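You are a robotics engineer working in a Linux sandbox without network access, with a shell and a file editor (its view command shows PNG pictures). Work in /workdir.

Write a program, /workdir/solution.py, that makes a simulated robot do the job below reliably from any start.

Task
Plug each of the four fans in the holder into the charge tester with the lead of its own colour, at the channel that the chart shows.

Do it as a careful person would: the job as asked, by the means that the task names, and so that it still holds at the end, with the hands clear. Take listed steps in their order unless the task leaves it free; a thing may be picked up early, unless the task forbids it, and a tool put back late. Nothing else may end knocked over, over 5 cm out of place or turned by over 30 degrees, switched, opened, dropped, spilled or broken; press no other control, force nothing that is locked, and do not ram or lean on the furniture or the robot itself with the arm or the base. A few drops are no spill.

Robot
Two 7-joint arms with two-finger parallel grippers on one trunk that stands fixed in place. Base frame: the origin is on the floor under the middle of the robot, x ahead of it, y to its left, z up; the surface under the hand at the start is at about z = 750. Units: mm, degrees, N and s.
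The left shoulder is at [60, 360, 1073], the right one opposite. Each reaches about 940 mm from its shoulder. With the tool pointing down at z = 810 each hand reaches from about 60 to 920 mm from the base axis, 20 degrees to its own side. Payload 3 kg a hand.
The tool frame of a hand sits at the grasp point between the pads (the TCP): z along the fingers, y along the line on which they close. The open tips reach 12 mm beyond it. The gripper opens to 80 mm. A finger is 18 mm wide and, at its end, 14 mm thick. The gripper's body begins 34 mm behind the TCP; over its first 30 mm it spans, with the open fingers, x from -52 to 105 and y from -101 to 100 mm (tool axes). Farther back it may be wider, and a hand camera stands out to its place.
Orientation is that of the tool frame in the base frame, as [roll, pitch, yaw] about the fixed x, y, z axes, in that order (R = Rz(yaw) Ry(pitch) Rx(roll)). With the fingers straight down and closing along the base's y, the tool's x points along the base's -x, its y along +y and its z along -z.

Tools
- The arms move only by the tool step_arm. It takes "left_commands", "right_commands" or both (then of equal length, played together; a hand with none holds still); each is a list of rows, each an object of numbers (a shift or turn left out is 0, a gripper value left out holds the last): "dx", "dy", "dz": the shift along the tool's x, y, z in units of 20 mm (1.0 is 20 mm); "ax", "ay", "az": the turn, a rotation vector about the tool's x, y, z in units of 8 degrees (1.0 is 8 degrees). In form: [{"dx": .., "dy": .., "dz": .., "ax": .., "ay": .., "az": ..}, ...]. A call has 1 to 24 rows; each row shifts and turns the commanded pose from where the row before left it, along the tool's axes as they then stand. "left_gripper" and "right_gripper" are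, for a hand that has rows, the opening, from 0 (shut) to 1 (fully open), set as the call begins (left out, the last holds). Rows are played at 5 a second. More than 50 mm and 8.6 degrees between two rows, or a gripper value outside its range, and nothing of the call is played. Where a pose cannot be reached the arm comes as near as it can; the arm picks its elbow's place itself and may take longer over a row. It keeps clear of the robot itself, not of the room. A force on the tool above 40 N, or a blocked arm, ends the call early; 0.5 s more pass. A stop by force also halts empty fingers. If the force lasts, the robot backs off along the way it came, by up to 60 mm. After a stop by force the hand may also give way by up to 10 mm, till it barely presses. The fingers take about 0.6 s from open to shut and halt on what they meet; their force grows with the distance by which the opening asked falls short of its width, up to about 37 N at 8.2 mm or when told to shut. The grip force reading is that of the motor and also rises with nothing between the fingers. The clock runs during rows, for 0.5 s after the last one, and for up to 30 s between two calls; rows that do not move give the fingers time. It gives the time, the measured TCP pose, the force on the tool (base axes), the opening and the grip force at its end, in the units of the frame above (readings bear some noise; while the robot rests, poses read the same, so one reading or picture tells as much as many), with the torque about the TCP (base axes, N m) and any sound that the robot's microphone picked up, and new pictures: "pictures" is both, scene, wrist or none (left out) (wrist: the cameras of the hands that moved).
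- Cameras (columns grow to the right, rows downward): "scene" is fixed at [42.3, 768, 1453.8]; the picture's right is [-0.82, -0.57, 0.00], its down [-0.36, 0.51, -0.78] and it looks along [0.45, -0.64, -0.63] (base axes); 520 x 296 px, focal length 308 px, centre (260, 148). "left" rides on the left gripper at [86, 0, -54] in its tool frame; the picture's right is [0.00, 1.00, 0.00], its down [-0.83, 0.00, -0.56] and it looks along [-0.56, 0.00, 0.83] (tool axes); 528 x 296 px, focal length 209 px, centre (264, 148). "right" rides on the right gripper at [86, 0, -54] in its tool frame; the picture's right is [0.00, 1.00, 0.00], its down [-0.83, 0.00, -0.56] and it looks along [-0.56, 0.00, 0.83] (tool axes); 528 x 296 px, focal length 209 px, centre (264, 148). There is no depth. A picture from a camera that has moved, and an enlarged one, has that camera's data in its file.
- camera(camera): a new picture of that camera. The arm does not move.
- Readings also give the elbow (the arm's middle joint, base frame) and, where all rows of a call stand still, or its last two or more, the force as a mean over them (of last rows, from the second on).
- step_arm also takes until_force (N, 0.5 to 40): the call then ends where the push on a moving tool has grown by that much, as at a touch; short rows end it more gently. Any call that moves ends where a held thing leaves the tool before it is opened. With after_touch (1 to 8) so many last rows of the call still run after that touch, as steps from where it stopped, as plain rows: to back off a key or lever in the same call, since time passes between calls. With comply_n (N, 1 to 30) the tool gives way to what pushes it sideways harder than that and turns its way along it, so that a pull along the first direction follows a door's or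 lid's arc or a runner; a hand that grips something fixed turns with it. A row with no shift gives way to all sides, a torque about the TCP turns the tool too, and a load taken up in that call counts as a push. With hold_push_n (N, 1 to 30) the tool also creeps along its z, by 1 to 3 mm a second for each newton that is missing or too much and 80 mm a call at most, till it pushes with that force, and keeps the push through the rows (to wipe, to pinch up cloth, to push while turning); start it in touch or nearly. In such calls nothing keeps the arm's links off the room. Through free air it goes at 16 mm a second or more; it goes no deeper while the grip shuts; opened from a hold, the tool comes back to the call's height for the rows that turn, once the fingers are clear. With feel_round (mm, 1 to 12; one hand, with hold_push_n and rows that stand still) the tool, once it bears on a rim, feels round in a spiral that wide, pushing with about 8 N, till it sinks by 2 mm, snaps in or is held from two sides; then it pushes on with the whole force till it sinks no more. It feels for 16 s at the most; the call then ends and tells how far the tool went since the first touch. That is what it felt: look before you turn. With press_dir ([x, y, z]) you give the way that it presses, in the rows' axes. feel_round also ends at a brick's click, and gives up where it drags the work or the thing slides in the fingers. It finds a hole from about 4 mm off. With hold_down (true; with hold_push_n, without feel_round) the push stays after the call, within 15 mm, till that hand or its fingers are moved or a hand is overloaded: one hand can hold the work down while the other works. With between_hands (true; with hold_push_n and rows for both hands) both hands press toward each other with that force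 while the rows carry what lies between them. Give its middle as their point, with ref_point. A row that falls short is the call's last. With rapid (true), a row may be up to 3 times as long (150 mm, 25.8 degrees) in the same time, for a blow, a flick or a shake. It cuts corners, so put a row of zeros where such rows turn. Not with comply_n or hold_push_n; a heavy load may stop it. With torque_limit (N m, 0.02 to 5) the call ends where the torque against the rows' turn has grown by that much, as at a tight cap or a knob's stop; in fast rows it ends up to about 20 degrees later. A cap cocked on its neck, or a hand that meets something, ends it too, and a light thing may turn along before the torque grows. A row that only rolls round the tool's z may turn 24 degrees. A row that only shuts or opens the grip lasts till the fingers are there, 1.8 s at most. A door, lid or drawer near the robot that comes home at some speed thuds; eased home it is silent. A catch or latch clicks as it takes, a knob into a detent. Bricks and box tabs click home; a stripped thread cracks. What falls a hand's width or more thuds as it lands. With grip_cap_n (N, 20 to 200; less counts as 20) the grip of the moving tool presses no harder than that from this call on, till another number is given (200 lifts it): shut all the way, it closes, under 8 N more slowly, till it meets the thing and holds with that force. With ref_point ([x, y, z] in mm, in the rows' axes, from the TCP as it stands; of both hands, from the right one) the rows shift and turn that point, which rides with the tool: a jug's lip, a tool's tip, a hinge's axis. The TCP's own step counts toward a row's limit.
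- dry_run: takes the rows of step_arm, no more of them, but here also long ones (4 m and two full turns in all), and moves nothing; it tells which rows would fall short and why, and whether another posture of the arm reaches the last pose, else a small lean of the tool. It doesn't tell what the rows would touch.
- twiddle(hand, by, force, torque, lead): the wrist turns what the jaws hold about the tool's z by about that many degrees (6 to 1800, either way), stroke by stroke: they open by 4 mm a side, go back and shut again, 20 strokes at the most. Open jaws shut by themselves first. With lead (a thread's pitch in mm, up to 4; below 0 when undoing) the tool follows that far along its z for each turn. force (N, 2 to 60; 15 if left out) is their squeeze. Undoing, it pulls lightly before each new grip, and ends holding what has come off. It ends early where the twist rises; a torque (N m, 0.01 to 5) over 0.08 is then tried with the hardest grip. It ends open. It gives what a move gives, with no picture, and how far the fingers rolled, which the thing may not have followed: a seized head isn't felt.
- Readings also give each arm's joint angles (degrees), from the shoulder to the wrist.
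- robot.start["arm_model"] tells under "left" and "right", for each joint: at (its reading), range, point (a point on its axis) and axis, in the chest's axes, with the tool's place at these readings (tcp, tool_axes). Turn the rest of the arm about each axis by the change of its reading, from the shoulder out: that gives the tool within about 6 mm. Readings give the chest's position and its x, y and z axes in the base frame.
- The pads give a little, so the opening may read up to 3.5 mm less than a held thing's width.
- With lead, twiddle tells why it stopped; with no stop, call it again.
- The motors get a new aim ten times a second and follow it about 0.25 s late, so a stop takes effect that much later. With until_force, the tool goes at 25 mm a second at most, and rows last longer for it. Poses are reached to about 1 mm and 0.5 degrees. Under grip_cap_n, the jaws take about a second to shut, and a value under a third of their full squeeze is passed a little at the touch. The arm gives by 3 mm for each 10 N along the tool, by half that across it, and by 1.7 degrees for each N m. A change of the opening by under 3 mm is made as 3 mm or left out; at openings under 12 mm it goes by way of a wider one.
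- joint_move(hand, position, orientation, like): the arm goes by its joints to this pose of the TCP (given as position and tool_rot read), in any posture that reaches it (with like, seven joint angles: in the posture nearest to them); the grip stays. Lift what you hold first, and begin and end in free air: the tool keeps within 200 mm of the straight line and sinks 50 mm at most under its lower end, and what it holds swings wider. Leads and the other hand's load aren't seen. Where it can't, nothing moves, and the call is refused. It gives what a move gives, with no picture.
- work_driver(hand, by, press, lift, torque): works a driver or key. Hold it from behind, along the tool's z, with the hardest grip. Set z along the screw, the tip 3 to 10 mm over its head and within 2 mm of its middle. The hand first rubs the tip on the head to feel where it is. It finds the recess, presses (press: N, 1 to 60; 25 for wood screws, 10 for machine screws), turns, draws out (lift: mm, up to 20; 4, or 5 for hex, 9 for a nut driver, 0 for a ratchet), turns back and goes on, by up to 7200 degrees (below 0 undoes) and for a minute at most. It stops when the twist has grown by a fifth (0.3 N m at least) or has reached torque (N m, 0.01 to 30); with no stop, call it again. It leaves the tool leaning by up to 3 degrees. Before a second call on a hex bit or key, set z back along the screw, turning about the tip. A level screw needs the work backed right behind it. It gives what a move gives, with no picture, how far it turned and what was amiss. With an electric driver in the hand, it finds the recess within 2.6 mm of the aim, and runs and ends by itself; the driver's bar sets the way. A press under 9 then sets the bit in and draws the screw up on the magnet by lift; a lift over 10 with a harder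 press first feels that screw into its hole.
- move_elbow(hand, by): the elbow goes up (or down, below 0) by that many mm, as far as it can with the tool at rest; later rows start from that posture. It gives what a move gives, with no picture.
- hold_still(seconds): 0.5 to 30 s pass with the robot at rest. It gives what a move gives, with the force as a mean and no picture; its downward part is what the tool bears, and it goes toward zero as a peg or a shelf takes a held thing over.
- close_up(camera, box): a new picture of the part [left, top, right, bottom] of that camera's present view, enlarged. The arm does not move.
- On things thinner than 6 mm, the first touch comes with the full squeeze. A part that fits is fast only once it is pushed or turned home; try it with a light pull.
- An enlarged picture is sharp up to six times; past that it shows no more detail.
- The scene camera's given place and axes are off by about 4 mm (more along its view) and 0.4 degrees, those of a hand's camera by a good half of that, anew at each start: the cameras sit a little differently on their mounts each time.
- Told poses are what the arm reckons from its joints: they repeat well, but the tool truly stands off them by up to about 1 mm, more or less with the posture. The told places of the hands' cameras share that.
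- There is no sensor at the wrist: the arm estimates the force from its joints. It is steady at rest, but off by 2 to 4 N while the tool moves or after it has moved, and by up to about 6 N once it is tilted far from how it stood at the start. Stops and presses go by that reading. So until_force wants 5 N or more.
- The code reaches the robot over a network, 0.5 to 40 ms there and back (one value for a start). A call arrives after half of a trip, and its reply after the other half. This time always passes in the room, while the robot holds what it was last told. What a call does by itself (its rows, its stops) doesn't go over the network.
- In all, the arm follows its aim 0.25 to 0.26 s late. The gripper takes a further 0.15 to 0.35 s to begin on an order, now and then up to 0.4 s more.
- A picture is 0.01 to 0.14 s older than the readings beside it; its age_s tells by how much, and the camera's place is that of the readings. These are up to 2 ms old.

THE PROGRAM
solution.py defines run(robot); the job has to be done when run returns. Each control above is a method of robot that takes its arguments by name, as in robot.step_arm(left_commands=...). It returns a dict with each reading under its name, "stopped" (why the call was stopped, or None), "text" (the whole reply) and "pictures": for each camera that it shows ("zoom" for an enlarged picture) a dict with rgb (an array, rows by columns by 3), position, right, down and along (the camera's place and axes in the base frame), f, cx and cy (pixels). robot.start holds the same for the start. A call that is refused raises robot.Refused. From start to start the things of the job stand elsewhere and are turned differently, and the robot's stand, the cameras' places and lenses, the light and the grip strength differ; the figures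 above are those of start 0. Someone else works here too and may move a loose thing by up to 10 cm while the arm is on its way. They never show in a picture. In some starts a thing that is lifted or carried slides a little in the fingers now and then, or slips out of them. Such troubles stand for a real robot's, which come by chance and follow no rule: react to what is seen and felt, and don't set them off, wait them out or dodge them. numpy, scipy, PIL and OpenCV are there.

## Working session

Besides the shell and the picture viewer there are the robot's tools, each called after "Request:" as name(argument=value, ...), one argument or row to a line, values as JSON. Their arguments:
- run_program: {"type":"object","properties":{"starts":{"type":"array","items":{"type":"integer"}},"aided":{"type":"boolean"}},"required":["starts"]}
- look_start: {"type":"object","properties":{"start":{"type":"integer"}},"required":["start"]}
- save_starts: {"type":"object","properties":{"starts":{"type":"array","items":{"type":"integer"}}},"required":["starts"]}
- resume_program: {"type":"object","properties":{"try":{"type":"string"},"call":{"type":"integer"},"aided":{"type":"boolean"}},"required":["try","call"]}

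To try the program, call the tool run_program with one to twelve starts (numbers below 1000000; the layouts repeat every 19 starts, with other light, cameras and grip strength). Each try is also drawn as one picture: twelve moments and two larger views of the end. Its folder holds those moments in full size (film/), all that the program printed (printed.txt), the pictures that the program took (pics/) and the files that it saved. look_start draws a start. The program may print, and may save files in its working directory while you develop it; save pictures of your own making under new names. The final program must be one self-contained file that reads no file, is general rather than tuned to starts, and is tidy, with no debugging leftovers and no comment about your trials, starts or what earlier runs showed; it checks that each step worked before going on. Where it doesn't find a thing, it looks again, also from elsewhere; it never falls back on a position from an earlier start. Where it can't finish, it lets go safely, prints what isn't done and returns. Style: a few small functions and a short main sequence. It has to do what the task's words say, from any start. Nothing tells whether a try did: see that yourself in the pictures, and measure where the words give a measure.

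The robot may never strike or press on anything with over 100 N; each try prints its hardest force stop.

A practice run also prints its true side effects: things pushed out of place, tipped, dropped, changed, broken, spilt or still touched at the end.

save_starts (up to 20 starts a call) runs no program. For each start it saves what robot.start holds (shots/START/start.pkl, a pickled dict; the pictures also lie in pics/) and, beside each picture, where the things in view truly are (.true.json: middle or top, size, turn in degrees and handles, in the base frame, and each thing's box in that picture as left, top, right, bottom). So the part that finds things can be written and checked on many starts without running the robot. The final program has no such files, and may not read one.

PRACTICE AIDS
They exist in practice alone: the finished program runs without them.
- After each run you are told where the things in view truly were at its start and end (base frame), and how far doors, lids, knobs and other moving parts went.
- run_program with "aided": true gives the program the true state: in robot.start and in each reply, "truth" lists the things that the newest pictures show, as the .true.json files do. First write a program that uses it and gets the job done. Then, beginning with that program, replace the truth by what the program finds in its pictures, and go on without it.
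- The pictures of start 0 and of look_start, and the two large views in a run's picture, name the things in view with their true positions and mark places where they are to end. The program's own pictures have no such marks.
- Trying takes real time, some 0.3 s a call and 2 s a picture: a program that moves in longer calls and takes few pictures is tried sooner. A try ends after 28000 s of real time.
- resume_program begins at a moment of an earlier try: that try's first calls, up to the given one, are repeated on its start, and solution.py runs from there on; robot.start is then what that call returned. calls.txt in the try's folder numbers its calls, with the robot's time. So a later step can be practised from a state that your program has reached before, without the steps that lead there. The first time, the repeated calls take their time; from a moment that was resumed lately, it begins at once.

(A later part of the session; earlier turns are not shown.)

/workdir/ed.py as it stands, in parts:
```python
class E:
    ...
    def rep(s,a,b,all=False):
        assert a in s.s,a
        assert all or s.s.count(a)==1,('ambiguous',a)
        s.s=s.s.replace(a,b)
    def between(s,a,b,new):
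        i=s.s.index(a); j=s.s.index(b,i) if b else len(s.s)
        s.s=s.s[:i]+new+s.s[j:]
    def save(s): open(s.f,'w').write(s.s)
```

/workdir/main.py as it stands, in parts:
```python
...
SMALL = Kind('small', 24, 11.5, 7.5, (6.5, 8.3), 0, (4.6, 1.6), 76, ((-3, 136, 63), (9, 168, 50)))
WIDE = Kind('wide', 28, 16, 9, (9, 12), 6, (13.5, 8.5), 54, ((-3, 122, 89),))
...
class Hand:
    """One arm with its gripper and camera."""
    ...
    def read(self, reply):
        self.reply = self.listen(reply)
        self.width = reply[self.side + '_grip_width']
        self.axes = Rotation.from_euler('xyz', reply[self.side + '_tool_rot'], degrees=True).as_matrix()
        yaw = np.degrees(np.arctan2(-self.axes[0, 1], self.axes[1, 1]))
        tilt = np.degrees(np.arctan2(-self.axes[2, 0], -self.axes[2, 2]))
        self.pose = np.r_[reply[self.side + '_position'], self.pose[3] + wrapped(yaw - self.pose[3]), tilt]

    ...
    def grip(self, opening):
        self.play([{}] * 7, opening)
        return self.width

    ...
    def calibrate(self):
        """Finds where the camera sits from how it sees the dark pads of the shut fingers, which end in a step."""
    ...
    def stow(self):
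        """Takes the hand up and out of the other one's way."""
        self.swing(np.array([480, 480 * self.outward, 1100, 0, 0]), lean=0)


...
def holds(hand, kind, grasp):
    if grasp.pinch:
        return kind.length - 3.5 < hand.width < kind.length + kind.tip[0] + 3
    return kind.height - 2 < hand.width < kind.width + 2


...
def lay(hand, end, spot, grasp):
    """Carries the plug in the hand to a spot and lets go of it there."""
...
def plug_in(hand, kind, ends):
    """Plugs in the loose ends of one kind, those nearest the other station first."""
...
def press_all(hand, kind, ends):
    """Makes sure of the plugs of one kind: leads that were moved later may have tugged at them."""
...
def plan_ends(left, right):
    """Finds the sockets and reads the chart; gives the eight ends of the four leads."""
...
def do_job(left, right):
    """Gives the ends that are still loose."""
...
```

Request:
run_program(
  starts=[228,215,226,230,6,46],
  aided=true,
)

```text
start 228: the program ran to its end; ended at 976 s after 489 calls; force stops 0; side effects: none; picture: runs/033_start228/film.png
truly, at the start (base frame, mm): white lead middle [447.0, 53.0, 753.0]; small white plug middle [405.0, 312.0, 754.0], turned 8.0 degrees; wide white plug middle [495.0, -208.0, 754.0], turned -170.0 degrees; pink lead middle [401.0, 237.0, 753.0]; wide pink plug middle [391.0, -25.0, 755.0], turned 171.0 degrees; purple lead middle [450.0, 110.0, 752.0]; small purple plug middle [459.0, 374.0, 754.0], turned -2.0 degrees; wide purple plug middle [438.0, -157.0, 754.0], turned 178.0 degrees; black lead middle [381.0, 115.0, 752.0]; wide black plug middle [384.0, -150.0, 754.0], turned -178.0 degrees; pink test fan middle [598.0, 314.0, 804.0], turned -180.0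 degrees; white test fan middle [598.0, 390.0, 804.0], turned -180.0 degrees; purple test fan middle [598.0, 238.0, 804.0], turned -180.0 degrees; black test fan middle [598.0, 162.0, 804.0], turned -180.0 degrees; wiring chart middle [813.0, 127.0, 883.0], turned -90.0 degrees
truly, at the end (base frame, mm): white lead middle [430.0, 176.0, 773.0]; small white plug middle [502.0, 390.0, 796.0], turned -90.0 degrees; wide white plug middle [500.0, -23.0, 797.0], turned -90.0 degrees; pink lead middle [434.0, 99.0, 776.0]; small pink plug middle [502.0, 313.0, 796.0], turned -89.0 degrees; wide pink plug middle [500.0, -131.0, 797.0], turned -90.0 degrees; purple lead middle [442.0, 77.0, 765.0]; small purple plug middle [502.0, 238.0, 796.0], turned -90.0 degrees; wide purple plug middle [500.0, 31.0, 796.0], turned -90.0 degrees; black lead middle [406.0, 75.0, 770.0]; small black plug middle [502.0, 162.0, 796.0], turned -90.0 degrees; wide black plug middle [501.0, -77.0, 796.0], turned -90.0 degrees; white test fan middle [598.0, 390.0, 804.0], turned 180.0 degrees; red tape gun middle [459.0, 624.0, 779.0], turned 10.0 degrees; pink test fan middle [598.0, 314.0, 804.0], turned -180.0 degrees; purple test fan middle [598.0, 238.0, 804.0], turned -180.0 degrees

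start 215: the program ran to its end; ended at 960 s after 490 calls; force stops 2, the hardest at 40 N; side effects: none; picture: runs/033_start215/film.png
truly, at the start (base frame, mm): white lead middle [455.0, 8.0, 752.0]; small white plug middle [484.0, 262.0, 754.0], turned 9.0 degrees; wide white plug middle [404.0, -252.0, 754.0], turned 171.0 degrees; pink lead middle [290.0, 75.0, 752.0]; wide pink plug middle [291.0, -192.0, 754.0], turned -180.0 degrees; purple lead middle [450.0, 105.0, 753.0]; small purple plug middle [448.0, 365.0, 754.0], turned 0.0 degrees; wide purple plug middle [454.0, -157.0, 754.0], turned -175.0 degrees; black lead middle [372.0, 111.0, 752.0]; wide black plug middle [373.0, -156.0, 754.0], turned -180.0 degrees; purple test fan middle [598.0, 188.0, 804.0], turned -180.0 degrees; pink test fan middle [598.0, 264.0, 804.0], turned -180.0 degrees; black test fan middle [598.0, 112.0, 804.0], turned -180.0 degrees; wiring chart middle [811.0, -47.0, 883.0], turned -91.0 degrees; white test fan middle [598.0, 340.0, 804.0], turned -180.0 degrees
truly, at the end (base frame, mm): white lead middle [427.0, 127.0, 769.0]; small white plug middle [502.0, 340.0, 796.0], turned -89.0 degrees; wide white plug middle [501.0, -73.0, 797.0], turned -90.0 degrees; pink lead middle [434.0, 43.0, 787.0]; small pink plug middle [502.0, 263.0, 796.0], turned -89.0 degrees; wide pink plug middle [500.0, -181.0, 797.0], turned -90.0 degrees; purple lead middle [396.0, 133.0, 768.0]; small purple plug middle [502.0, 189.0, 796.0], turned -90.0 degrees; wide purple plug middle [501.0, -19.0, 797.0], turned -90.0 degrees; black lead middle [373.0, 0.0, 768.0]; small black plug middle [502.0, 112.0, 796.0], turned -90.0 degrees; wide black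 plug middle [501.0, -127.0, 797.0], turned -90.0 degrees; red tape gun middle [459.0, 574.0, 779.0], turned 10.0 degrees; white test fan middle [598.0, 340.0, 804.0], turned -180.0 degrees; pink test fan middle [598.0, 264.0, 804.0], turned -180.0 degrees; purple test fan middle [598.0, 188.0, 804.0], turned 180.0 degrees

start 226: the program ran to its end; ended at 827 s after 416 calls; force stops 1, the hardest at 40 N; side effects: none; picture: runs/033_start226/film.png
truly, at the start (base frame, mm): white lead middle [431.0, 63.0, 752.0]; wide white plug middle [422.0, -204.0, 754.0], turned 178.0 degrees; pink lead middle [315.0, 118.0, 752.0]; wide pink plug middle [330.0, -148.0, 754.0], turned -171.0 degrees; purple lead middle [470.0, 149.0, 752.0]; wide purple plug middle [477.0, -118.0, 754.0], turned -179.0 degrees; black lead middle [334.0, 61.0, 752.0]; wide black plug middle [303.0, -204.0, 754.0], turned 174.0 degrees; white test fan middle [598.0, 390.0, 804.0], turned -180.0 degrees; pink test fan middle [598.0, 314.0, 804.0], turned -180.0 degrees; purple test fan middle [598.0, 238.0, 804.0], turned -180.0 degrees; black test fan middle [598.0, 162.0, 804.0], turned -180.0 degrees; red tape gun middle [459.0, 624.0, 779.0], turned 10.0 degrees; wiring chart middle [821.0, 119.0, 883.0], turned -89.0 degrees
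truly, at the end (base frame, mm): white lead middle [421.0, 183.0, 768.0]; small white plug middle [502.0, 390.0, 796.0], turned -90.0 degrees; wide white plug middle [500.0, -23.0, 797.0], turned -90.0 degrees; pink lead middle [430.0, 91.0, 785.0]; small pink plug middle [502.0, 314.0, 796.0], turned -89.0 degrees; wide pink plug middle [501.0, -131.0, 797.0], turned -90.0 degrees; purple lead middle [374.0, 126.0, 767.0]; small purple plug middle [502.0, 238.0, 796.0], turned -90.0 degrees; wide purple plug middle [501.0, 31.0, 797.0], turned -90.0 degrees; black lead middle [406.0, 18.0, 771.0]; small black plug middle [502.0, 163.0, 796.0], turned -90.0 degrees; wide black plug middle [501.0, -77.0, 797.0], turned -90.0 degrees; white test fan middle [598.0, 391.0, 804.0], turned -180.0 degrees; red tape gun middle [459.0, 624.0, 779.0], turned 10.0 degrees; pink test fan middle [598.0, 314.0, 804.0], turned -180.0 degrees; purple test fan middle [598.0, 238.0, 804.0], turned -180.0 degrees

start 230: the program ran to its end; ended at 841 s after 423 calls; force stops 0; side effects: none; picture: runs/033_start230/film.png
truly, at the start (base frame, mm): white lead middle [511.0, 38.0, 752.0]; small white plug middle [508.0, 302.0, 754.0], turned 1.0 degrees; wide white plug middle [513.0, -230.0, 754.0], turned -179.0 degrees; pink lead middle [452.0, 118.0, 752.0]; small pink plug middle [500.0, 378.0, 754.0], turned -10.0 degrees; wide pink plug middle [403.0, -145.0, 754.0], turned 170.0 degrees; purple lead middle [558.0, 102.0, 752.0]; small purple plug middle [563.0, 366.0, 754.0], turned -1.0 degrees; wide purple plug middle [551.0, -165.0, 754.0], turned 179.0 degrees; black lead middle [451.0, 90.0, 753.0]; wide black plug middle [481.0, -174.0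, 754.0], turned -174.0 degrees; white test fan middle [698.0, 340.0, 804.0], turned -180.0 degrees; pink test fan middle [698.0, 264.0, 804.0], turned -180.0 degrees; purple test fan middle [698.0, 188.0, 804.0], turned -180.0 degrees; black test fan middle [698.0, 112.0, 804.0], turned -180.0 degrees; red tape gun middle [559.0, 574.0, 779.0], turned 10.0 degrees
truly, at the end (base frame, mm): white lead middle [527.0, 133.0, 770.0]; small white plug middle [602.0, 341.0, 796.0], turned -90.0 degrees; wide white plug middle [601.0, -73.0, 797.0], turned -90.0 degrees; pink lead middle [535.0, 43.0, 777.0]; small pink plug middle [602.0, 264.0, 796.0], turned -89.0 degrees; wide pink plug middle [600.0, -180.0, 797.0], turned -90.0 degrees; purple lead middle [471.0, 77.0, 767.0]; small purple plug middle [602.0, 189.0, 796.0], turned -90.0 degrees; wide purple plug middle [601.0, -19.0, 797.0], turned -90.0 degrees; black lead middle [505.0, -28.0, 771.0]; small black plug middle [602.0, 112.0, 796.0], turned -90.0 degrees; wide black plug middle [600.0, -127.0, 797.0], turned -90.0 degrees; red tape gun middle [559.0, 574.0, 779.0], turned 10.0 degrees; white test fan middle [698.0, 340.0, 804.0], turned 180.0 degrees; pink test fan middle [698.0, 264.0, 804.0], turned -180.0 degrees

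start 6: the program ran to its end; ended at 1098 s after 571 calls; force stops 3, the hardest at 40 N; side effects: none; picture: runs/033_start6/film.png
truly, at the start (base frame, mm): white lead middle [455.0, 8.0, 752.0]; small white plug middle [484.0, 262.0, 754.0], turned 9.0 degrees; wide white plug middle [404.0, -252.0, 754.0], turned 171.0 degrees; pink lead middle [290.0, 75.0, 752.0]; small pink plug middle [288.0, 340.0, 754.0], turned 0.0 degrees; wide pink plug middle [291.0, -192.0, 754.0], turned -180.0 degrees; purple lead middle [450.0, 105.0, 753.0]; small purple plug middle [448.0, 365.0, 754.0], turned 0.0 degrees; wide purple plug middle [454.0, -157.0, 754.0], turned -175.0 degrees; black lead middle [372.0, 111.0, 752.0]; small black plug middle [370.0, 375.0, 754.0], turned 0.0 degrees; wide black plug middle [373.0, -156.0, 754.0], turned -180.0 degrees; white test fan middle [598.0, 340.0, 804.0], turned -180.0 degrees; pink test fan middle [598.0, 264.0, 804.0], turned -180.0 degrees; purple test fan middle [598.0, 188.0, 804.0], turned -180.0 degrees; black test fan middle [598.0, 112.0, 804.0], turned -180.0 degrees
truly, at the end (base frame, mm): white lead middle [426.0, 129.0, 768.0]; small white plug middle [502.0, 339.0, 796.0], turned -90.0 degrees; wide white plug middle [501.0, -73.0, 797.0], turned -90.0 degrees; pink lead middle [432.0, 41.0, 781.0]; small pink plug middle [502.0, 263.0, 796.0], turned -89.0 degrees; wide pink plug middle [500.0, -181.0, 797.0], turned -90.0 degrees; purple lead middle [396.0, 131.0, 766.0]; small purple plug middle [502.0, 188.0, 796.0], turned -90.0 degrees; wide purple plug middle [500.0, -19.0, 797.0], turned -90.0 degrees; black lead middle [403.0, -25.0, 770.0]; small black plug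 middle [502.0, 111.0, 796.0], turned -90.0 degrees; wide black plug middle [501.0, -127.0, 797.0], turned -90.0 degrees; red tape gun middle [459.0, 574.0, 779.0], turned 10.0 degrees; white test fan middle [598.0, 340.0, 804.0], turned -180.0 degrees; pink test fan middle [598.0, 264.0, 804.0], turned -180.0 degrees; purple test fan middle [598.0, 188.0, 804.0], turned -180.0 degrees

start 46: the program ran to its end; ended at 1009 s after 528 calls; force stops 3, the hardest at 40 N; side effects: none; picture: runs/033_start46/film.png
truly, at the start (base frame, mm): white lead middle [410.0, 25.0, 753.0]; wide white plug middle [412.0, -237.0, 754.0], turned -175.0 degrees; pink lead middle [413.0, 152.0, 752.0]; wide pink plug middle [431.0, -111.0, 754.0], turned -178.0 degrees; purple lead middle [467.0, 20.0, 752.0]; small purple plug middle [447.0, 283.0, 754.0], turned 4.0 degrees; wide purple plug middle [486.0, -247.0, 754.0], turned -176.0 degrees; black lead middle [321.0, 90.0, 752.0]; wide black plug middle [366.0, -174.0, 754.0], turned -170.0 degrees; pink test fan middle [598.0, 264.0, 804.0], turned -180.0 degrees; white test fan middle [598.0, 340.0, 804.0], turned -180.0 degrees; purple test fan middle [598.0, 188.0, 804.0], turned -180.0 degrees; black test fan middle [598.0, 112.0, 804.0], turned -180.0 degrees; red tape gun middle [459.0, 574.0, 779.0], turned 10.0 degrees; wiring chart middle [818.0, 36.0, 883.0], turned -91.0 degrees
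truly, at the end (base frame, mm): white lead middle [427.0, 130.0, 771.0]; small white plug middle [502.0, 341.0, 796.0], turned -90.0 degrees; wide white plug middle [501.0, -73.0, 797.0], turned -90.0 degrees; pink lead middle [436.0, 46.0, 780.0]; small pink plug middle [502.0, 264.0, 796.0], turned -89.0 degrees; wide pink plug middle [501.0, -181.0, 797.0], turned -90.0 degrees; purple lead middle [440.0, 75.0, 771.0]; small purple plug middle [502.0, 188.0, 796.0], turned -90.0 degrees; wide purple plug middle [501.0, -19.0, 797.0], turned -90.0 degrees; black lead middle [372.0, -2.0, 768.0]; small black plug middle [502.0, 112.0, 796.0], turned -90.0 degrees; wide black plug middle [500.0, -127.0, 797.0], turned -90.0 degrees; red tape gun middle [459.0, 574.0, 779.0], turned 10.0 degrees; white test fan middle [598.0, 340.0, 804.0], turned 180.0 degrees; pink test fan middle [598.0, 264.0, 804.0], turned -180.0 degrees; shipping label middle [680.0, 720.0, 825.0], turned -90.0 degrees
```

```bash
cd /workdir; python3 sm.py 033
```

```text
033_start215 |44 swh(484,261,98)P15 >(390,321) |66 sbl(369,374,90)S0 !40N@77 OKf |97 spu(447,364,90)P15 >(446,433) |119 spu(446,433,82)S0 !40N@130 OKf |152 spi(287,337,90)S25 MISS |162 spi(286,338,90)S25 MISS |169 spi(287,338,90)P-25 >(366,273) |191 swh(394,324,90)S0 OK |219 spi(382,311,67)P-15 >(366,273) |242 spi(368,289,94)S0 OKf |272 wpu(432,-13,-86)P15 >(351,-10) |292 wpu(346,-6,-109)S6 OKf |321 wwh(416,-132,-71)P-15 >(327,-98) |347 wwh(315,-115,-131)F-6 OKf |376 wbl(373,-143,-71)S6 OK |403 wpi(289,-166,-90)S6 OKf ph ph ph ph ph ph ph ph |end 960s cpu 131
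033_start226 |44 spu(462,410,90)P15 >(398,434) |66 sbl(362,320,82)S15 OK |93 spu(397,433,98)S0 OKf |121 swh(438,324,86)P15 >(382,378) |142 spi(316,380,90)S0 OKf |171 swh(383,382,90)S0 OKf |201 wpu(478,-89,-101)P25 >(358,-80) |224 wpu(360,-89,-124)S6 OKf |254 wwh(420,-81,-86)P-15 >(358,-64) |275 wwh(360,-62,-98)S6 OKf |303 wbl(304,-199,-98)S6 !40N@313 OKf |331 wpi(326,-127,-86)S6 OKf ph ph ph ph ph ph ph ph |end 827s cpu 108
033_start228 |45 spu(458,372,86)P15 >(358,252) |66 sbl(372,374,94)S0 OK |94 spu(360,228,143)S0 OK |121 swh(404,310,98)P-15 >(374,404) |142 spi(392,496,86)S0 OKf |172 swh(346,396,101)S25 OKf |200 wwh(475,-76,-82)P25 >(343,-56) |223 wpu(437,-152,-90)P15 >(287,-104) |244 wpu(285,-102,-131)P-15 >(303,-152) |266 wpu(301,-148,-109)S6 OKf |293 wpi(393,-4,-94)S6 >(295,-112) |320 wwh(340,-67,-98)S6 OKf |349 wpi(302,-104,-120)S6 >(335,-128) |375 wbl(384,-146,-90)S6 OK |403 wpi(336,-125,-101)S6 OKf ph ph ph ph ph ph ph ph |end 976s cpu 135
033_start230 |42 sbl(430,347,98)S0 OKf |73 spu(562,364,86)P15 >(451,345) |94 spu(451,347,101)S0 OKf |125 swh(507,300,90)P-15 >(451,329) |147 spi(498,375,79)S0 OKf |177 swh(450,330,98)S0 OK |205 wpu(549,-137,-71)P15 >(434,-194) |227 wpu(435,-200,-94)S6 OKf |256 wwh(503,-129,-82)S6 OK |283 wpi(403,-141,-102)S6 >(434,-178) |308 wbl(483,-160,-64)S6 OKf |337 wpi(432,-180,-94)S6 OKf ph ph ph ph ph ph ph ph |end 841s cpu 100
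033_start46 |47 sbl(278,348,102)S25 MISS |53 sbl(279,348,102)P-25 !40N@59 >(374,328) |76 sbl(375,332,83)S0 OKf |106 spu(447,282,94)P15 >(350,232) |129 spu(350,238,109)S0 OKf |158 swh(393,282,97)S0 >(374,328) |183 spi(391,408,101)S0 OK |210 swh(374,332,94)S0 !40N@220 OK |238 wpu(485,-240,-86)P15 >(303,-162) |264 wpu(300,-167,-146)F-6 !40N@276 OK |293 wpi(408,-70,-94)P-15 >(311,-170) |315 wwh(403,-129,-75)S6 OKf |345 wpi(317,-160,-116)S6 >(295,-146) |370 wbl(365,-170,-79)S6 STOP@383 FAIL |391 wbl(418,-154,-41)P15 >(351,-186) |414 wbl(357,-183,-90)S6 OKf |444 wpi(300,-148,-131)F-6 OK ph ph ph ph ph ph ph ph |end 1009s cpu 156
033_start6 |44 swh(484,258,98)P15 >(390,320) |67 sbl(370,371,94)S0 OK |95 spu(447,359,94)P15 >(446,432) STOP@104 |118 spu(436,366,86)P-15 >(446,432) STOP@127 |143 spi(287,334,90)S25 MISS |151 spu(435,366,82)P-15 >(446,432) |174 spu(445,428,82)S0 OKf |206 spi(287,334,90)S25 MISS |213 spi(287,335,90)P-25 !40N@219 >(366,272) |236 swh(392,320,94)S0 MISS |249 spi(374,298,86)P-15 >(366,272) |271 spi(374,290,86)P-15 >(366,272) |293 swh(392,320,94)S15 OKf |323 spi(382,301,67)S0 !40N@333 OK |352 wpu(433,-15,-86)P15 >(351,-18) |375 wpu(346,-15,-109)S6 OKf |405 wwh(416,-129,-75)P-15 >(383,-90) |427 wwh(390,-112,-79)S6 OKf |457 wbl(373,-150,-60)S6 OKf |485 wpi(290,-174,-90)S6 !40N@496 OKf ph ph ph ph ph ph ph ph |end 1098s cpu 179
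```

View /workdir/runs/033_start46/film.png

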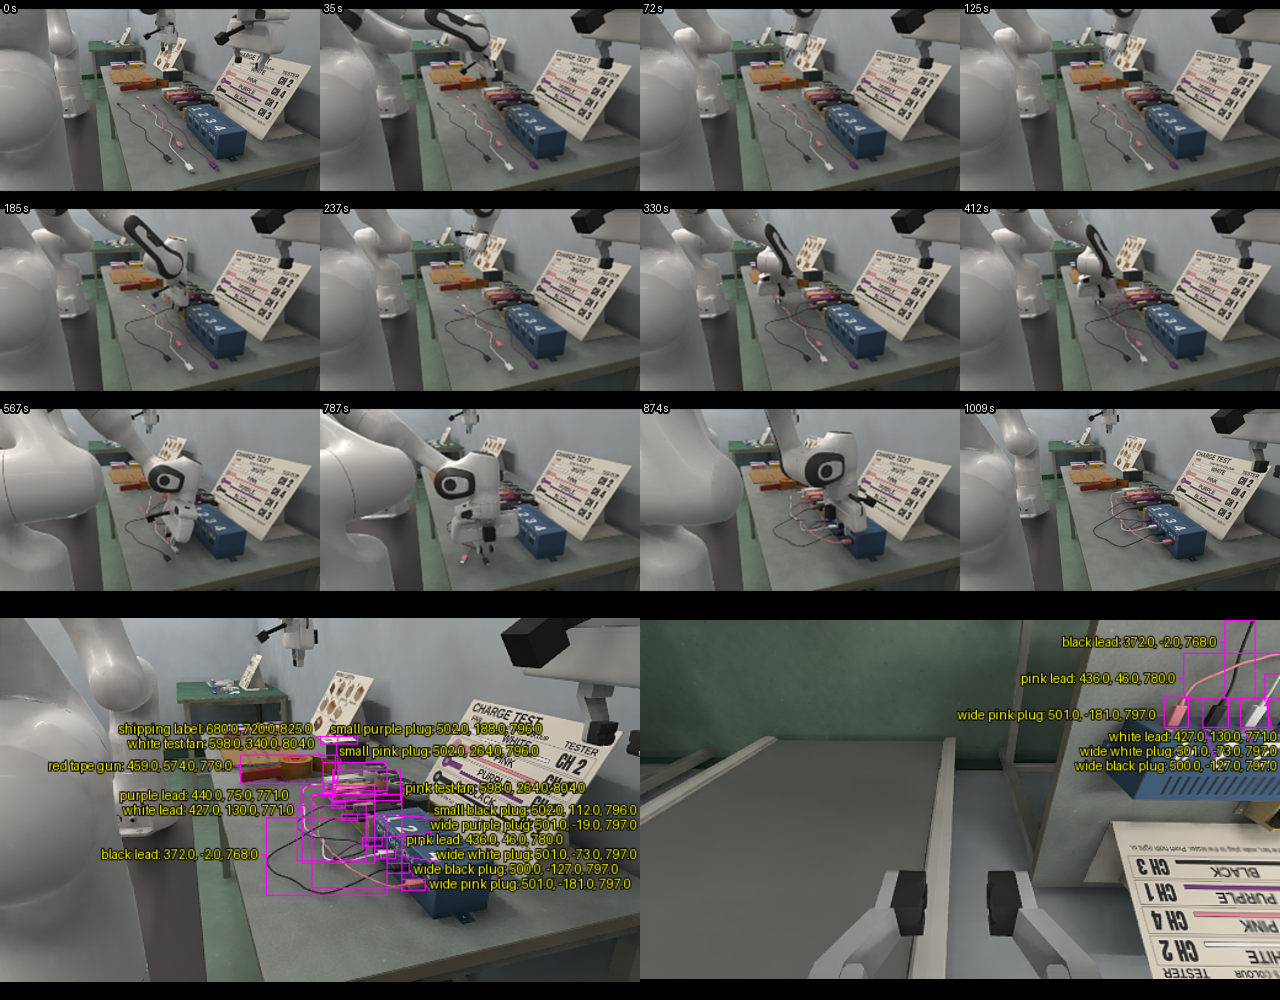

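```bash
cd /workdir; for d in runs/033_*; do echo $d; grep -B2 -A2 "passed its limit at" $d/log.txt | cut -c1-260; done
```

```text
runs/033_start215
[75 t=134]    . s l 3 [369.1 370.3 766. ] [180.  -0. -88.] w 19.8 F [-1.  -0.7 -0.1] q [-96 -40 118 159  91  35  29]   
[76 t=137]    . s l 7 [369.1 370.3 766. ] [180.  -0. -88.] w 11.5 F [-1.  -0.8 -0.1] q [-96 -40 118 159  91  35  29] {'left_gripper': 0.125}  
[77 t=139]    . s l 15 [369.  369.8 762.4] [180.   0. -88.] w 11.8 F [-0.4 -1.4 -1.1] q [-97 -41 119 159  92  35  29] {'until_force': 18} stopped in row 11 (left hand): the force on the tool passed its limit at 40 N (the readings are from after the stop); the 
[78 t=142]    . s l 7 [369.  370.  762.3] [180.   0. -88.] w 11.2 F [-0.6 -1.6 -1.6] q [-97 -41 119 159  92  35  29] {'left_gripper': 0.0}  
[78 t=142] < pick P([369.3 371.7 753.8] 92)
--
[128 t=242]    . s l 3 [446.2 429.5 765.8] [180.   0. -96.] w 19.8 F [-0.2 -3.2  1.1] q [-122  -38  126  147   76   30   21]   
[129 t=244]    . s l 7 [446.1 429.5 765.8] [-180.    0.  -96.] w 11.5 F [-0.5 -2.7  1. ] q [-122  -37  126  148   76   30   20] {'left_gripper': 0.125}  
[130 t=247]    . s l 15 [446.  429.2 761.9] [180.   0. -96.] w 11.8 F [-0.5 -2.1  4.1] q [-122  -38  127  147   76   31   21] {'until_force': 18} stopped in row 11 (left hand): the force on the tool passed its limit at 40 N (the readings are from after the sto
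[131 t=249]    . s l 7 [446.4 429.4 762.2] [180.   0. -96.] w 11.2 F [ 0.3 -0.6 -0.3] q [-122  -38  127  147   76   31   21] {'left_gripper': 0.0}  
[131 t=249] < pick P([446.8 431.2 753.8] 84)
runs/033_start226
[311 t=617]    . s r 4 [ 304.8 -195.   767.9] [-180.    6.   82.] w 24.1 F [-1.3 -0.6  0.2] q [-45 -61 111 160  92  54  79] {'until_force': 10}  
[312 t=620]    . s r 7 [ 304.8 -195.   767.9] [-180.    6.   82.] w 15.7 F [-1.3 -0.6  0.3] q [-45 -61 111 160  92  54  79] {'right_gripper': 0.18125}  
[313 t=622]    . s r 16 [ 305.  -194.7  763. ] [-180.    6.   82.] w 15.7 F [-1.1 -1.4  1.7] q [-46 -61 113 160  93  54  79] {'until_force': 18} stopped in row 11 (right hand): the force on the tool passed its limit at 40 N (the readings are from after the sto
[314 t=624]    . s r 7 [ 305.  -194.6  763. ] [-180.    6.   82.] w 15.1 F [-1.2 -1.4  0.2] q [-46 -61 113 160  93  54  79] {'right_gripper': 0.0}  
[314 t=624] < pick P([ 304.  -197.8  754.5] -98)
runs/033_start228
runs/033_start230
runs/033_start46
[57 t=97]    . s l 7 [279.1 350.9 774.7] [-180.  -25. -170.] w 42.0 F [ 0.  -1.4 -1. ] q [-107  -18  120  167   43   37  -22] {'until_force': 10}  
[58 t=98]    . s l 3 [280.2 350.7 774.7] [ 180.  -25. -170.] w 42.0 F [ 0.6 -0.5  0. ] q [-107  -18  120  167   43   38  -21]   
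[59 t=102]    . s l 18 [280.4 350.8 765.4] [-180.  -25. -170.] w 42.0 F [-0.7 -0.4  0. ] q [-111  -21  125  166   48   37  -24] {'until_force': 5} stopped in row 16 (left hand): the force on the tool passed its limit at 40 N (the readings are from after the st
[60 t=103]    . s l 3 [280.3 350.7 765.6] [-180.  -25. -170.] w 42.0 F [-0.3  0.6 -0.7] q [-111  -21  125  166   48   37  -24]   
[60 t=103] < touch_down True
--
[218 t=409]    . s l 4 [373.  327.1 766.1] [-180.   -0.  -88.] w 20.0 F [-1.3  0.   2.3] q [-86 -44 116 159  92  38  37] {'until_force': 10}  
[219 t=412]    . s l 7 [373.2 327.  766.1] [-180.    0.  -88.] w 11.7 F [-1.3  0.3 -0.1] q [-86 -44 116 159  92  38  38] {'left_gripper': 0.125}  
[220 t=414]    . s l 15 [372.6 327.3 762.2] [180.   0. -88.] w 11.9 F [-0.7  0.1  0.6] q [-87 -44 117 158  93  38  37] {'until_force': 18} stopped in row 11 (left hand): the force on the tool passed its limit at 40 N (the readings are from after the stop); the
[221 t=416]    . s l 7 [373.  327.1 762.3] [180.   0. -88.] w 11.2 F [-0.6  1.1  0.1] q [-87 -44 117 158  93  38  37] {'left_gripper': 0.0}  
[221 t=416] < pick P([373.2 329.  753.8] 92)
--
[274 t=516]    . s r 7 [ 302.2 -167.8  768.4] [ 180.   -6. -148.] w 15.6 F [ 1.3  1.  -1.2] q [-71 -27 126 159  69  26 -42] {'right_gripper': 0.18125}  
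[275 t=519]    . s r 17 [ 302.1 -166.3  763.8] [-180.   -6. -148.] w 15.8 F [ 0.3  1.5 -1.4] q [-72 -28 128 159  71  26 -44] {'until_force': 18} stopped in row 12 (right hand): the force on the tool changed by as much as was asked; the commanded pose now lies 
[276 t=520]    . s r 7 [ 302.2 -166.6  763.4] [-180.   -6. -148.] w 15.4 F [0.3 1.3 1. ] q [-72 -28 128 159  71  26 -44] {'right_gripper': 0.0} stopped in row 1 (right hand): the force on the tool passed its limit at 40 N (the readings are from after the stop)
[276 t=520] < pick P([ 298.7 -169.   754.5] -148)
[276 t=520] > insert (right, wide purple, P([ 298.7 -169.   754.5] -148), Grasp(pinch=False, turn=180, tilt=-6)) 
runs/033_start6
[217 t=409]    . s l 7 [290.4 339.5 774.7] [-180.  -25.  180.] w 42.2 F [ 1.9  0.6 -0.6] q [-104  -20  120  165   40   38  -25] {'until_force': 10}  
[218 t=410]    . s l 3 [291.5 340.  774.6] [-180.  -25.  180.] w 42.2 F [ 1.6  0.9 -0.5] q [-104  -20  120  165   40   38  -25]   
[219 t=414]    . s l 17 [291.6 339.6 765.1] [-180.  -25.  180.] w 42.2 F [ 0.7 -1.6  0.1] q [-107  -22  125  164   44   37  -27] {'until_force': 5} stopped in row 17 (left hand): the force on the tool passed its limit at 40 N (the readings are from after the s
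[220 t=415]    . s l 3 [291.6 339.6 766.1] [-180.  -25.  180.] w 42.2 F [ 0.9 -1.2 -1.4] q [-107  -22  125  164   44   37  -27]   
[220 t=415] < touch_down True
--
[331 t=634]    . s l 4 [381.4 298.6 765.9] [-180.    0. -111.] w 20.1 F [ 1.2 -0.8 -0.7] q [-86 -40 119 157  89  34  19] {'until_force': 10}  
[332 t=636]    . s l 7 [381.4 298.6 765.9] [-180.    0. -111.] w 11.6 F [ 1.2 -0.8 -0.7] q [-86 -40 119 157  89  34  19] {'left_gripper': 0.125}  
[333 t=638]    . s l 15 [381.1 298.5 762.1] [ 180.    0. -111.] w 11.9 F [ 0.7 -1.2 -0.2] q [-87 -41 120 156  89  35  20] {'until_force': 18} stopped in row 10 (left hand): the force on the tool passed its limit at 40 N (the readings are from after the stop); 
[334 t=641]    . s l 7 [381.5 298.6 762.2] [ 180.    0. -111.] w 11.2 F [ 1.1 -0.8 -1.2] q [-87 -41 120 156  89  35  20] {'left_gripper': 0.0}  
[334 t=641] < pick P([381.7 300.4 753.8] 69)
--
[494 t=939]    . s r 3 [ 289.2 -170.2  767.5] [-180.    6.   90.] w 24.1 F [1.4 0.6 0.3] q [-41 -58 112 160  92  51  76]   
[495 t=941]    . s r 7 [ 289.2 -170.2  767.5] [-180.    6.   90.] w 15.6 F [1.4 0.7 0.2] q [-41 -58 112 160  92  51  76] {'right_gripper': 0.18125}  
[496 t=943]    . s r 16 [ 289.6 -170.   763.4] [-180.    6.   90.] w 15.6 F [ 1.2 -0.4  1.6] q [-42 -59 113 160  93  52  76] {'until_force': 18} stopped in row 10 (right hand): the force on the tool passed its limit at 40 N (the readings are from after the sto
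[497 t=946]    . s r 7 [ 289.5 -170.   763.3] [-180.    6.   90.] w 15.3 F [ 1.2 -0.4  1.7] q [-42 -59 113 160  93  51  76] {'right_gripper': 0.0}  
[497 t=946] < pick P([ 290.  -173.1  754.5] -90)
```

```bash
cd /workdir; grep -B3 -A3 -E "stopped in row.*(left the|blocked|slip)" runs/033_start46/log.txt runs/033_start6/log.txt -h | cut -c1-300
```

```text
[381 t=724] < pick P([ 365.2 -168.   754.5] -81)
[381 t=724] > insert (right, wide black, P([ 365.2 -168.   754.5] -81), Grasp(pinch=False, turn=0, tilt=6)) 
[382 t=725]    . s r 5 [ 365.  -164.7  803. ] [-180.    6.   99.] w 15.2 F [ 0.4  0.6 -2.3] q [-53 -54 106 153  78  48  66]   
[383 t=728]    . s r 13 [ 415.1 -136.5  827.7] [180.   6. 160.] w 0.0 F [ 0.5  0.5 -1.1] q [-60 -48 106 148  75  41   4]  stopped in row 9 (right hand): the held thing left the tool; the commanded pose is now the measured one 
[384 t=728]    pic 384r [176 170 352 268]
[384 t=728] INHAND rel [  6.9 -20.5 -73.7] yaw -133.0 tilt 90 h 9.0 hand tilt 6 w 0.0
[384 t=728] < insert False
--
[103 t=190]    . s l 7 [443.9 363.9 765.8] [180.  15. 180.] w 29.2 F [-0.6 -1.4 -1.1] q [-126  -29  142  148  115   13  -92] {'left_gripper': 0.0}  
[103 t=190] < pick P([445.2 360.9 753.8] 90)
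[103 t=190] > lay (left, small purple, P([446.2 431.9 754. ] 82), Grasp(pinch=True, turn=-90, tilt=15)) 
[104 t=192]    . s l 5 [444.5 364.7 803.5] [-180.   15.  180.] w 0.0 F [ 0.4 -0.7  0.1] q [-122  -21  137  152  102   10  -82]  stopped in row 4 (left hand): the held thing left the tool; the commanded pose is now the measured one 
[105 t=194]    . s l 7 [445.2 435.1 803.6] [-180.   15.  172.] w 0.0 F [-0.2 -1.9 -1.5] q [-128  -22  130  152   97   17  -96]   
[105 t=194] > touch_down (left, [445.5 435.2 763.9  -8.   15. ]) 
[106 t=195]    . s l 3 [446.4 435.6 798.7] [-180.   15.  172.] w 0.0 F [-0.2 -1.6 -0.9] q [-129  -23  131  151   98   18  -97]   
--
[126 t=234]    . s l 7 [436.6 369.3 766.2] [180. -15. 174.] w 29.2 F [ 0.8 -0.6 -1.1] q [-124  -31  132  146   42   36  -36] {'left_gripper': 0.0}  
[126 t=234] < pick P([435.2 366.4 753.8] 84)
[126 t=234] > lay (left, small purple, P([446.2 431.9 754. ] 82), Grasp(pinch=True, turn=-90, tilt=-15)) 
[127 t=235]    . s l 5 [436.4 370.1 803.2] [-180.  -15.  174.] w 19.4 F [ 0.3  0.  -1.7] q [-116  -25  122  148   35   39  -32]  stopped in row 4 (left hand): the held thing left the tool; the commanded pose is now the measured one 
[128 t=237]    . s l 7 [447.  434.8 802.7] [-180.  -15.  172.] w 0.0 F [ 1.7 -0.9 -0.5] q [-125  -29  122  145   35   40  -42]   
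[128 t=237] > touch_down (left, [447.7 434.9 763.9  -8.  -15. ]) 
[129 t=238]    . s l 3 [447.5 434.9 799.2] [-180.  -15.  172.] w 0.0 F [ 1.5 -0.5 -0.6] q [-126  -30  123  145   36   40  -42]   
```

```bash
cd /workdir; grep -l "> tug" runs/0[23]*/log.txt | head -20; for f in $(grep -l "> tug" runs/0[23]*/log.txt | tail -6); do grep -A12 "> tug" $f | grep "gripper': 0.0}" | cut -c1-140; done; echo; grep -h "left the tool" runs/02[5-9]*/log.txt runs/03*/log.txt | sed -E 's/.* w ([0-9.]+) .*/\1/' | sort -n | tr '\n' ' '; echo; grep -h -B1 "< insert False" runs/02[5-9]*/log.txt runs/03*/log.txt | grep -v "^--" | grep -v "< insert" | cut -c1-150
```

```text
runs/027_start21/log.txt
runs/028_start29/log.txt
runs/029_start48/log.txt
runs/030_start33/log.txt
[13 t=420]    . s r 7 [552.7 -37.5 764.3] [-180.   -0.  178.] w 1.6 F [ 0.2 -1.   0.5] q [-98 -55 130 112  61  46  -1] {'right_gripper': 0.0
[13 t=412]    . s r 7 [ 463.4 -139.5  764. ] [-180.   15.  176.] w 0.3 F [0.2 0.6 1.2] q [-89 -43 135 138  88  16 -27] {'right_gripper': 0.0
[77 t=532]    . s r 7 [397.9 -89.  768. ] [180.  25. 120.] w 1.6 F [0.3 2.2 2.4] q [-54 -70 115 138  66  46  70] {'right_gripper': 0.0}  
[234 t=412]    . s r 7 [ 470.1 -159.6  769.4] [180.  25. 167.] w 0.0 F [0.3 3.6 0.3] q [-85 -48 134 137 106   9 -31] {'right_gripper': 0.0} 
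[250 t=446]    . s r 7 [ 455.6 -129.8  768. ] [-180.   25.  153.] w 0.0 F [0.9 2.8 1.1] q [-72 -56 127 140  81  17  16] {'right_gripper': 0.
[98 t=156]    . s l 7 [452.6 459.9 767.4] [-180.   15.  128.] w 1.6 F [ 0.3 -0.8  0.8] q [-56  25  36 155  10   1 -86] {'left_gripper': 0.0}

0.0 0.0 0.0 0.0 19.3 19.4 
[263 t=399]    . s r 7 [565.1 -18.8 814.2] [-180.    6. -180.] w 0.0 F [0.7 1.1 0.2] q [-93 -51 126 113  57  42   0]   
[315 t=472] INHAND rel [-8.9 -7.4 -8.7] yaw 133.0 tilt 90 h 9.0 hand tilt 6 w 15.2
[287 t=514] INHAND rel [  3.  -10.  -10.1] yaw -163.0 tilt 90 h 9.0 hand tilt 25 w 15.2
[295 t=532] INHAND rel [ -1.  -10.3  -8.6] yaw 174.0 tilt 90 h 10.0 hand tilt 6 w 15.2
[231 t=387] INHAND rel [-4.3 -7.5 -8.9] yaw 150.0 tilt 90 h 9.0 hand tilt 6 w 15.2
[285 t=523]    . s r 7 [574.  -71.8 810.7] [180.  19. 178.] w 15.1 F [ 0.  -1.4 -1.4] q [-90 -52 126 122  72  25 -12]   
[384 t=728] INHAND rel [  6.9 -20.5 -73.7] yaw -133.0 tilt 90 h 9.0 hand tilt 6 w 0.0
```

```bash
cd /workdir; sed -n 80,125p dev.py; cat ed.py; cat mk.py
```

```text
    if RESUME and all(e.plugged for e in ends if e.kind is kind): return
    _plug_in0(hand, kind, ends)
def in_hand(hand, end, grasp):
    if not TRUTH: return
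    hand.look([176, 170, 352, 268]); tp = true_plug(end)
    if tp:
        t = tp[1]; log('INHAND', 'rel', (np.array(t['centre']) - hand.pose[:3]) @ turned(end.socket.heading), 'yaw', t['yaw'], 'tilt', t['tilt'], 'h', t['foot_top_z'][1] - t['foot_top_z'][0], 'hand tilt %.0f' % hand.pose[4], 'w', hand.width)
_carry = carry
def carry(hand, end, home):
    r = _carry(hand, end, home); in_hand(hand, end, None); return r
_plan = plan_ends
def plan_ends(*a):
    if RESUME:
        S = {k: Place(np.array(v[:3]), v[3]) for k, v in RESUME['sockets'].items()}
        ends = [End(c, k, S[f'{k.name} {c}'], S[f'{o.name} {c}'], f'{k.name} {c}' in RESUME['plugged']) for c in TONES for k, o in ((SMALL, WIDE), (WIDE, SMALL))]
        for e in ends:
            if e.plugged: log('already', brief(e))
        if 'experiment' in globals():
            experiment(*a, ends); raise RuntimeError('dev abort')
    else: ends = _plan(*a)
    STATE['ends'] = ends
    w = TRUTH.get('white test fan')
    for e in ends:
        if w:
            X0, yw = w['centre'][0] - 88, w['centre'][1]
            y = yw - 76 * ['white', 'pink', 'purple', 'black'].index(e.colour) if e.kind is SMALL else yw - 305 - 54 * dict(white=2, pink=4, purple=1, black=3)[e.colour]
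            log('socket', brief(e), brief(e.socket), 'err', e.socket.point - (X0, y, 796.5))
        else: log('socket', brief(e), brief(e.socket))
    return ends
_run = run
def run(robot):
    t0 = time.process_time()
    try: _run(Proxy(robot))
    except Exception:
        log(traceback.format_exc()); print('dev abort' if 'dev abort' in traceback.format_exc()[-30:] else traceback.format_exc()[-600:])
    log('cpu', time.process_time() - t0)
    pickle.dump(PICS, open('P.pkl', 'wb'))
class E:
    def __init__(s,f='main.py'): s.f=f; s.s=open(f).read()
    def rep(s,a,b,all=False):
        assert a in s.s,a
        assert all or s.s.count(a)==1,('ambiguous',a)
        s.s=s.s.replace(a,b)
    def between(s,a,b,new):
        i=s.s.index(a); j=s.s.index(b,i) if b else len(s.s)
        s.s=s.s[:i]+new+s.s[j:]
    def save(s): open(s.f,'w').write(s.s)
# mk.py [run start call] [maxpicks]: builds solution.py; exp.py is appended if EXP=1
import sys,re,os
a=sys.argv[1:];R=None
if len(a)>=3:
    L=open(f'runs/{a[0]}_start{a[1]}/log.txt').read();R=dict(mounts={},sockets={},plugged=[])
    num=lambda s:[float(x) for x in re.findall(r'-?[\d.]+',s)]
    for m in re.finditer(r'mount (\w+) (.*)',L): R['mounts'][m[1]]=num(m[2])
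    for m in re.finditer(r'\] socket (\w+ \w+) P\((.*?)\)',L): R['sockets'][m[1]]=num(m[2])
    R['plugged']=re.findall(r'\] already (\w+ \w+)',L)
    for m in re.finditer(r'\[(\d+) t=\d+\] (?:> insert \(\w+, (\w+ \w+)|< insert (True))',L):
        if int(m[1])>int(a[2]): break
        if m[2]: cur=m[2]
        else: R['plugged'].append(cur)
    R['plugged']=[p for p in R['plugged'] if p not in os.environ.get('UNPLUG','')]
    print(R['plugged']);a=a[3:]
s=open('main.py').read()+f'\nRESUME = {R}\nMAXPICKS = {a[0] if a else 30}\n'+(open('exp.py').read() if os.environ.get('EXP') else '')+open('dev.py').read()
open('solution.py','w').write(s);os.system('python3 -c "import solution" && rm -f log.txt')
```

```bash
cd /workdir; python3 - <<'EOF'
from ed import E
e=E()
e.rep("    if not end.plugged and holds(hand, end.kind, grasp):\n        lay(","    if not end.plugged and hand.width > 0.5:\n        lay(")
e.between("def do_job(left, right):",None,'''def connect(left, right, ends):
    """Plugs in all ends, and goes over them again until a last check finds each one home."""
    for _ in range(3):
        plug_in(left, SMALL, ends)
        plug_in(right, WIDE, ends)
        left.sounds.clear()
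        press_all(right, WIDE, ends)
        press_all(left, SMALL, ends)
        if all(end.plugged for end in ends) and 'pop' not in left.sounds:
            return


def run(robot):
    sounds, ends = set(), []
    left, right = Hand(robot, 'left', sounds), Hand(robot, 'right', sounds)
    try:
        left.calibrate()
        right.calibrate()
        ends = plan_ends(left, right)
        connect(left, right, ends)
    except (Stuck, robot.Refused) as trouble:
        print(f'Stopped early: {trouble}.')
        for hand in (left, right):
            hand.grip(40)
            hand.stow()
    if not ends:
        print('Not done: none of the fans is plugged in.')
    for end in ends:
        if not end.plugged:
            print(f'Not done: the {end.kind.name} {end.colour} plug is not in its socket.')
''')
e.save()
EOF
awk 'length > 120' main.py; python3 - <<'EOF'
import ast,re
s=open('/workdir/main.py').read();t=ast.parse(s)
names=[n.name for n in ast.walk(t) if isinstance(n,(ast.FunctionDef,ast.ClassDef))]
print([n for n in names if len(re.findall(r'\b'+n+r'\b',s))<2])
for n in t.body:
    if isinstance(n,(ast.Import,ast.ImportFrom)):
        for a in n.names:
            k=a.asname or a.name
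            if len(re.findall(r'\b'+k+r'\b',s))<2: print('unused import',k)
    if isinstance(n,ast.Assign):
        k=n.targets[0].id
        if len(re.findall(r'\b'+k+r'\b',s))<2: print('unused',k)
print(sorted([(n.end_lineno-n.lineno+1,n.name) for n in ast.walk(t) if isinstance(n,ast.FunctionDef)])[-6:])
print(re.findall(r'open\(|truth|pickle|imwrite',s))
EOF
cp main.py solution.py; cp main.py main_v9.py; python3 -c "import solution"; md5sum solution.py main.py
```

```text
[]
[(18, 'cable_grasp'), (18, 'next_move'), (18, 'run'), (19, 'read_chart'), (21, 'insert'), (28, 'free_spot')]
[]
a82b2546eb5fe334d8ae6adf7f8074a0  solution.py
a82b2546eb5fe334d8ae6adf7f8074a0  main.py
```

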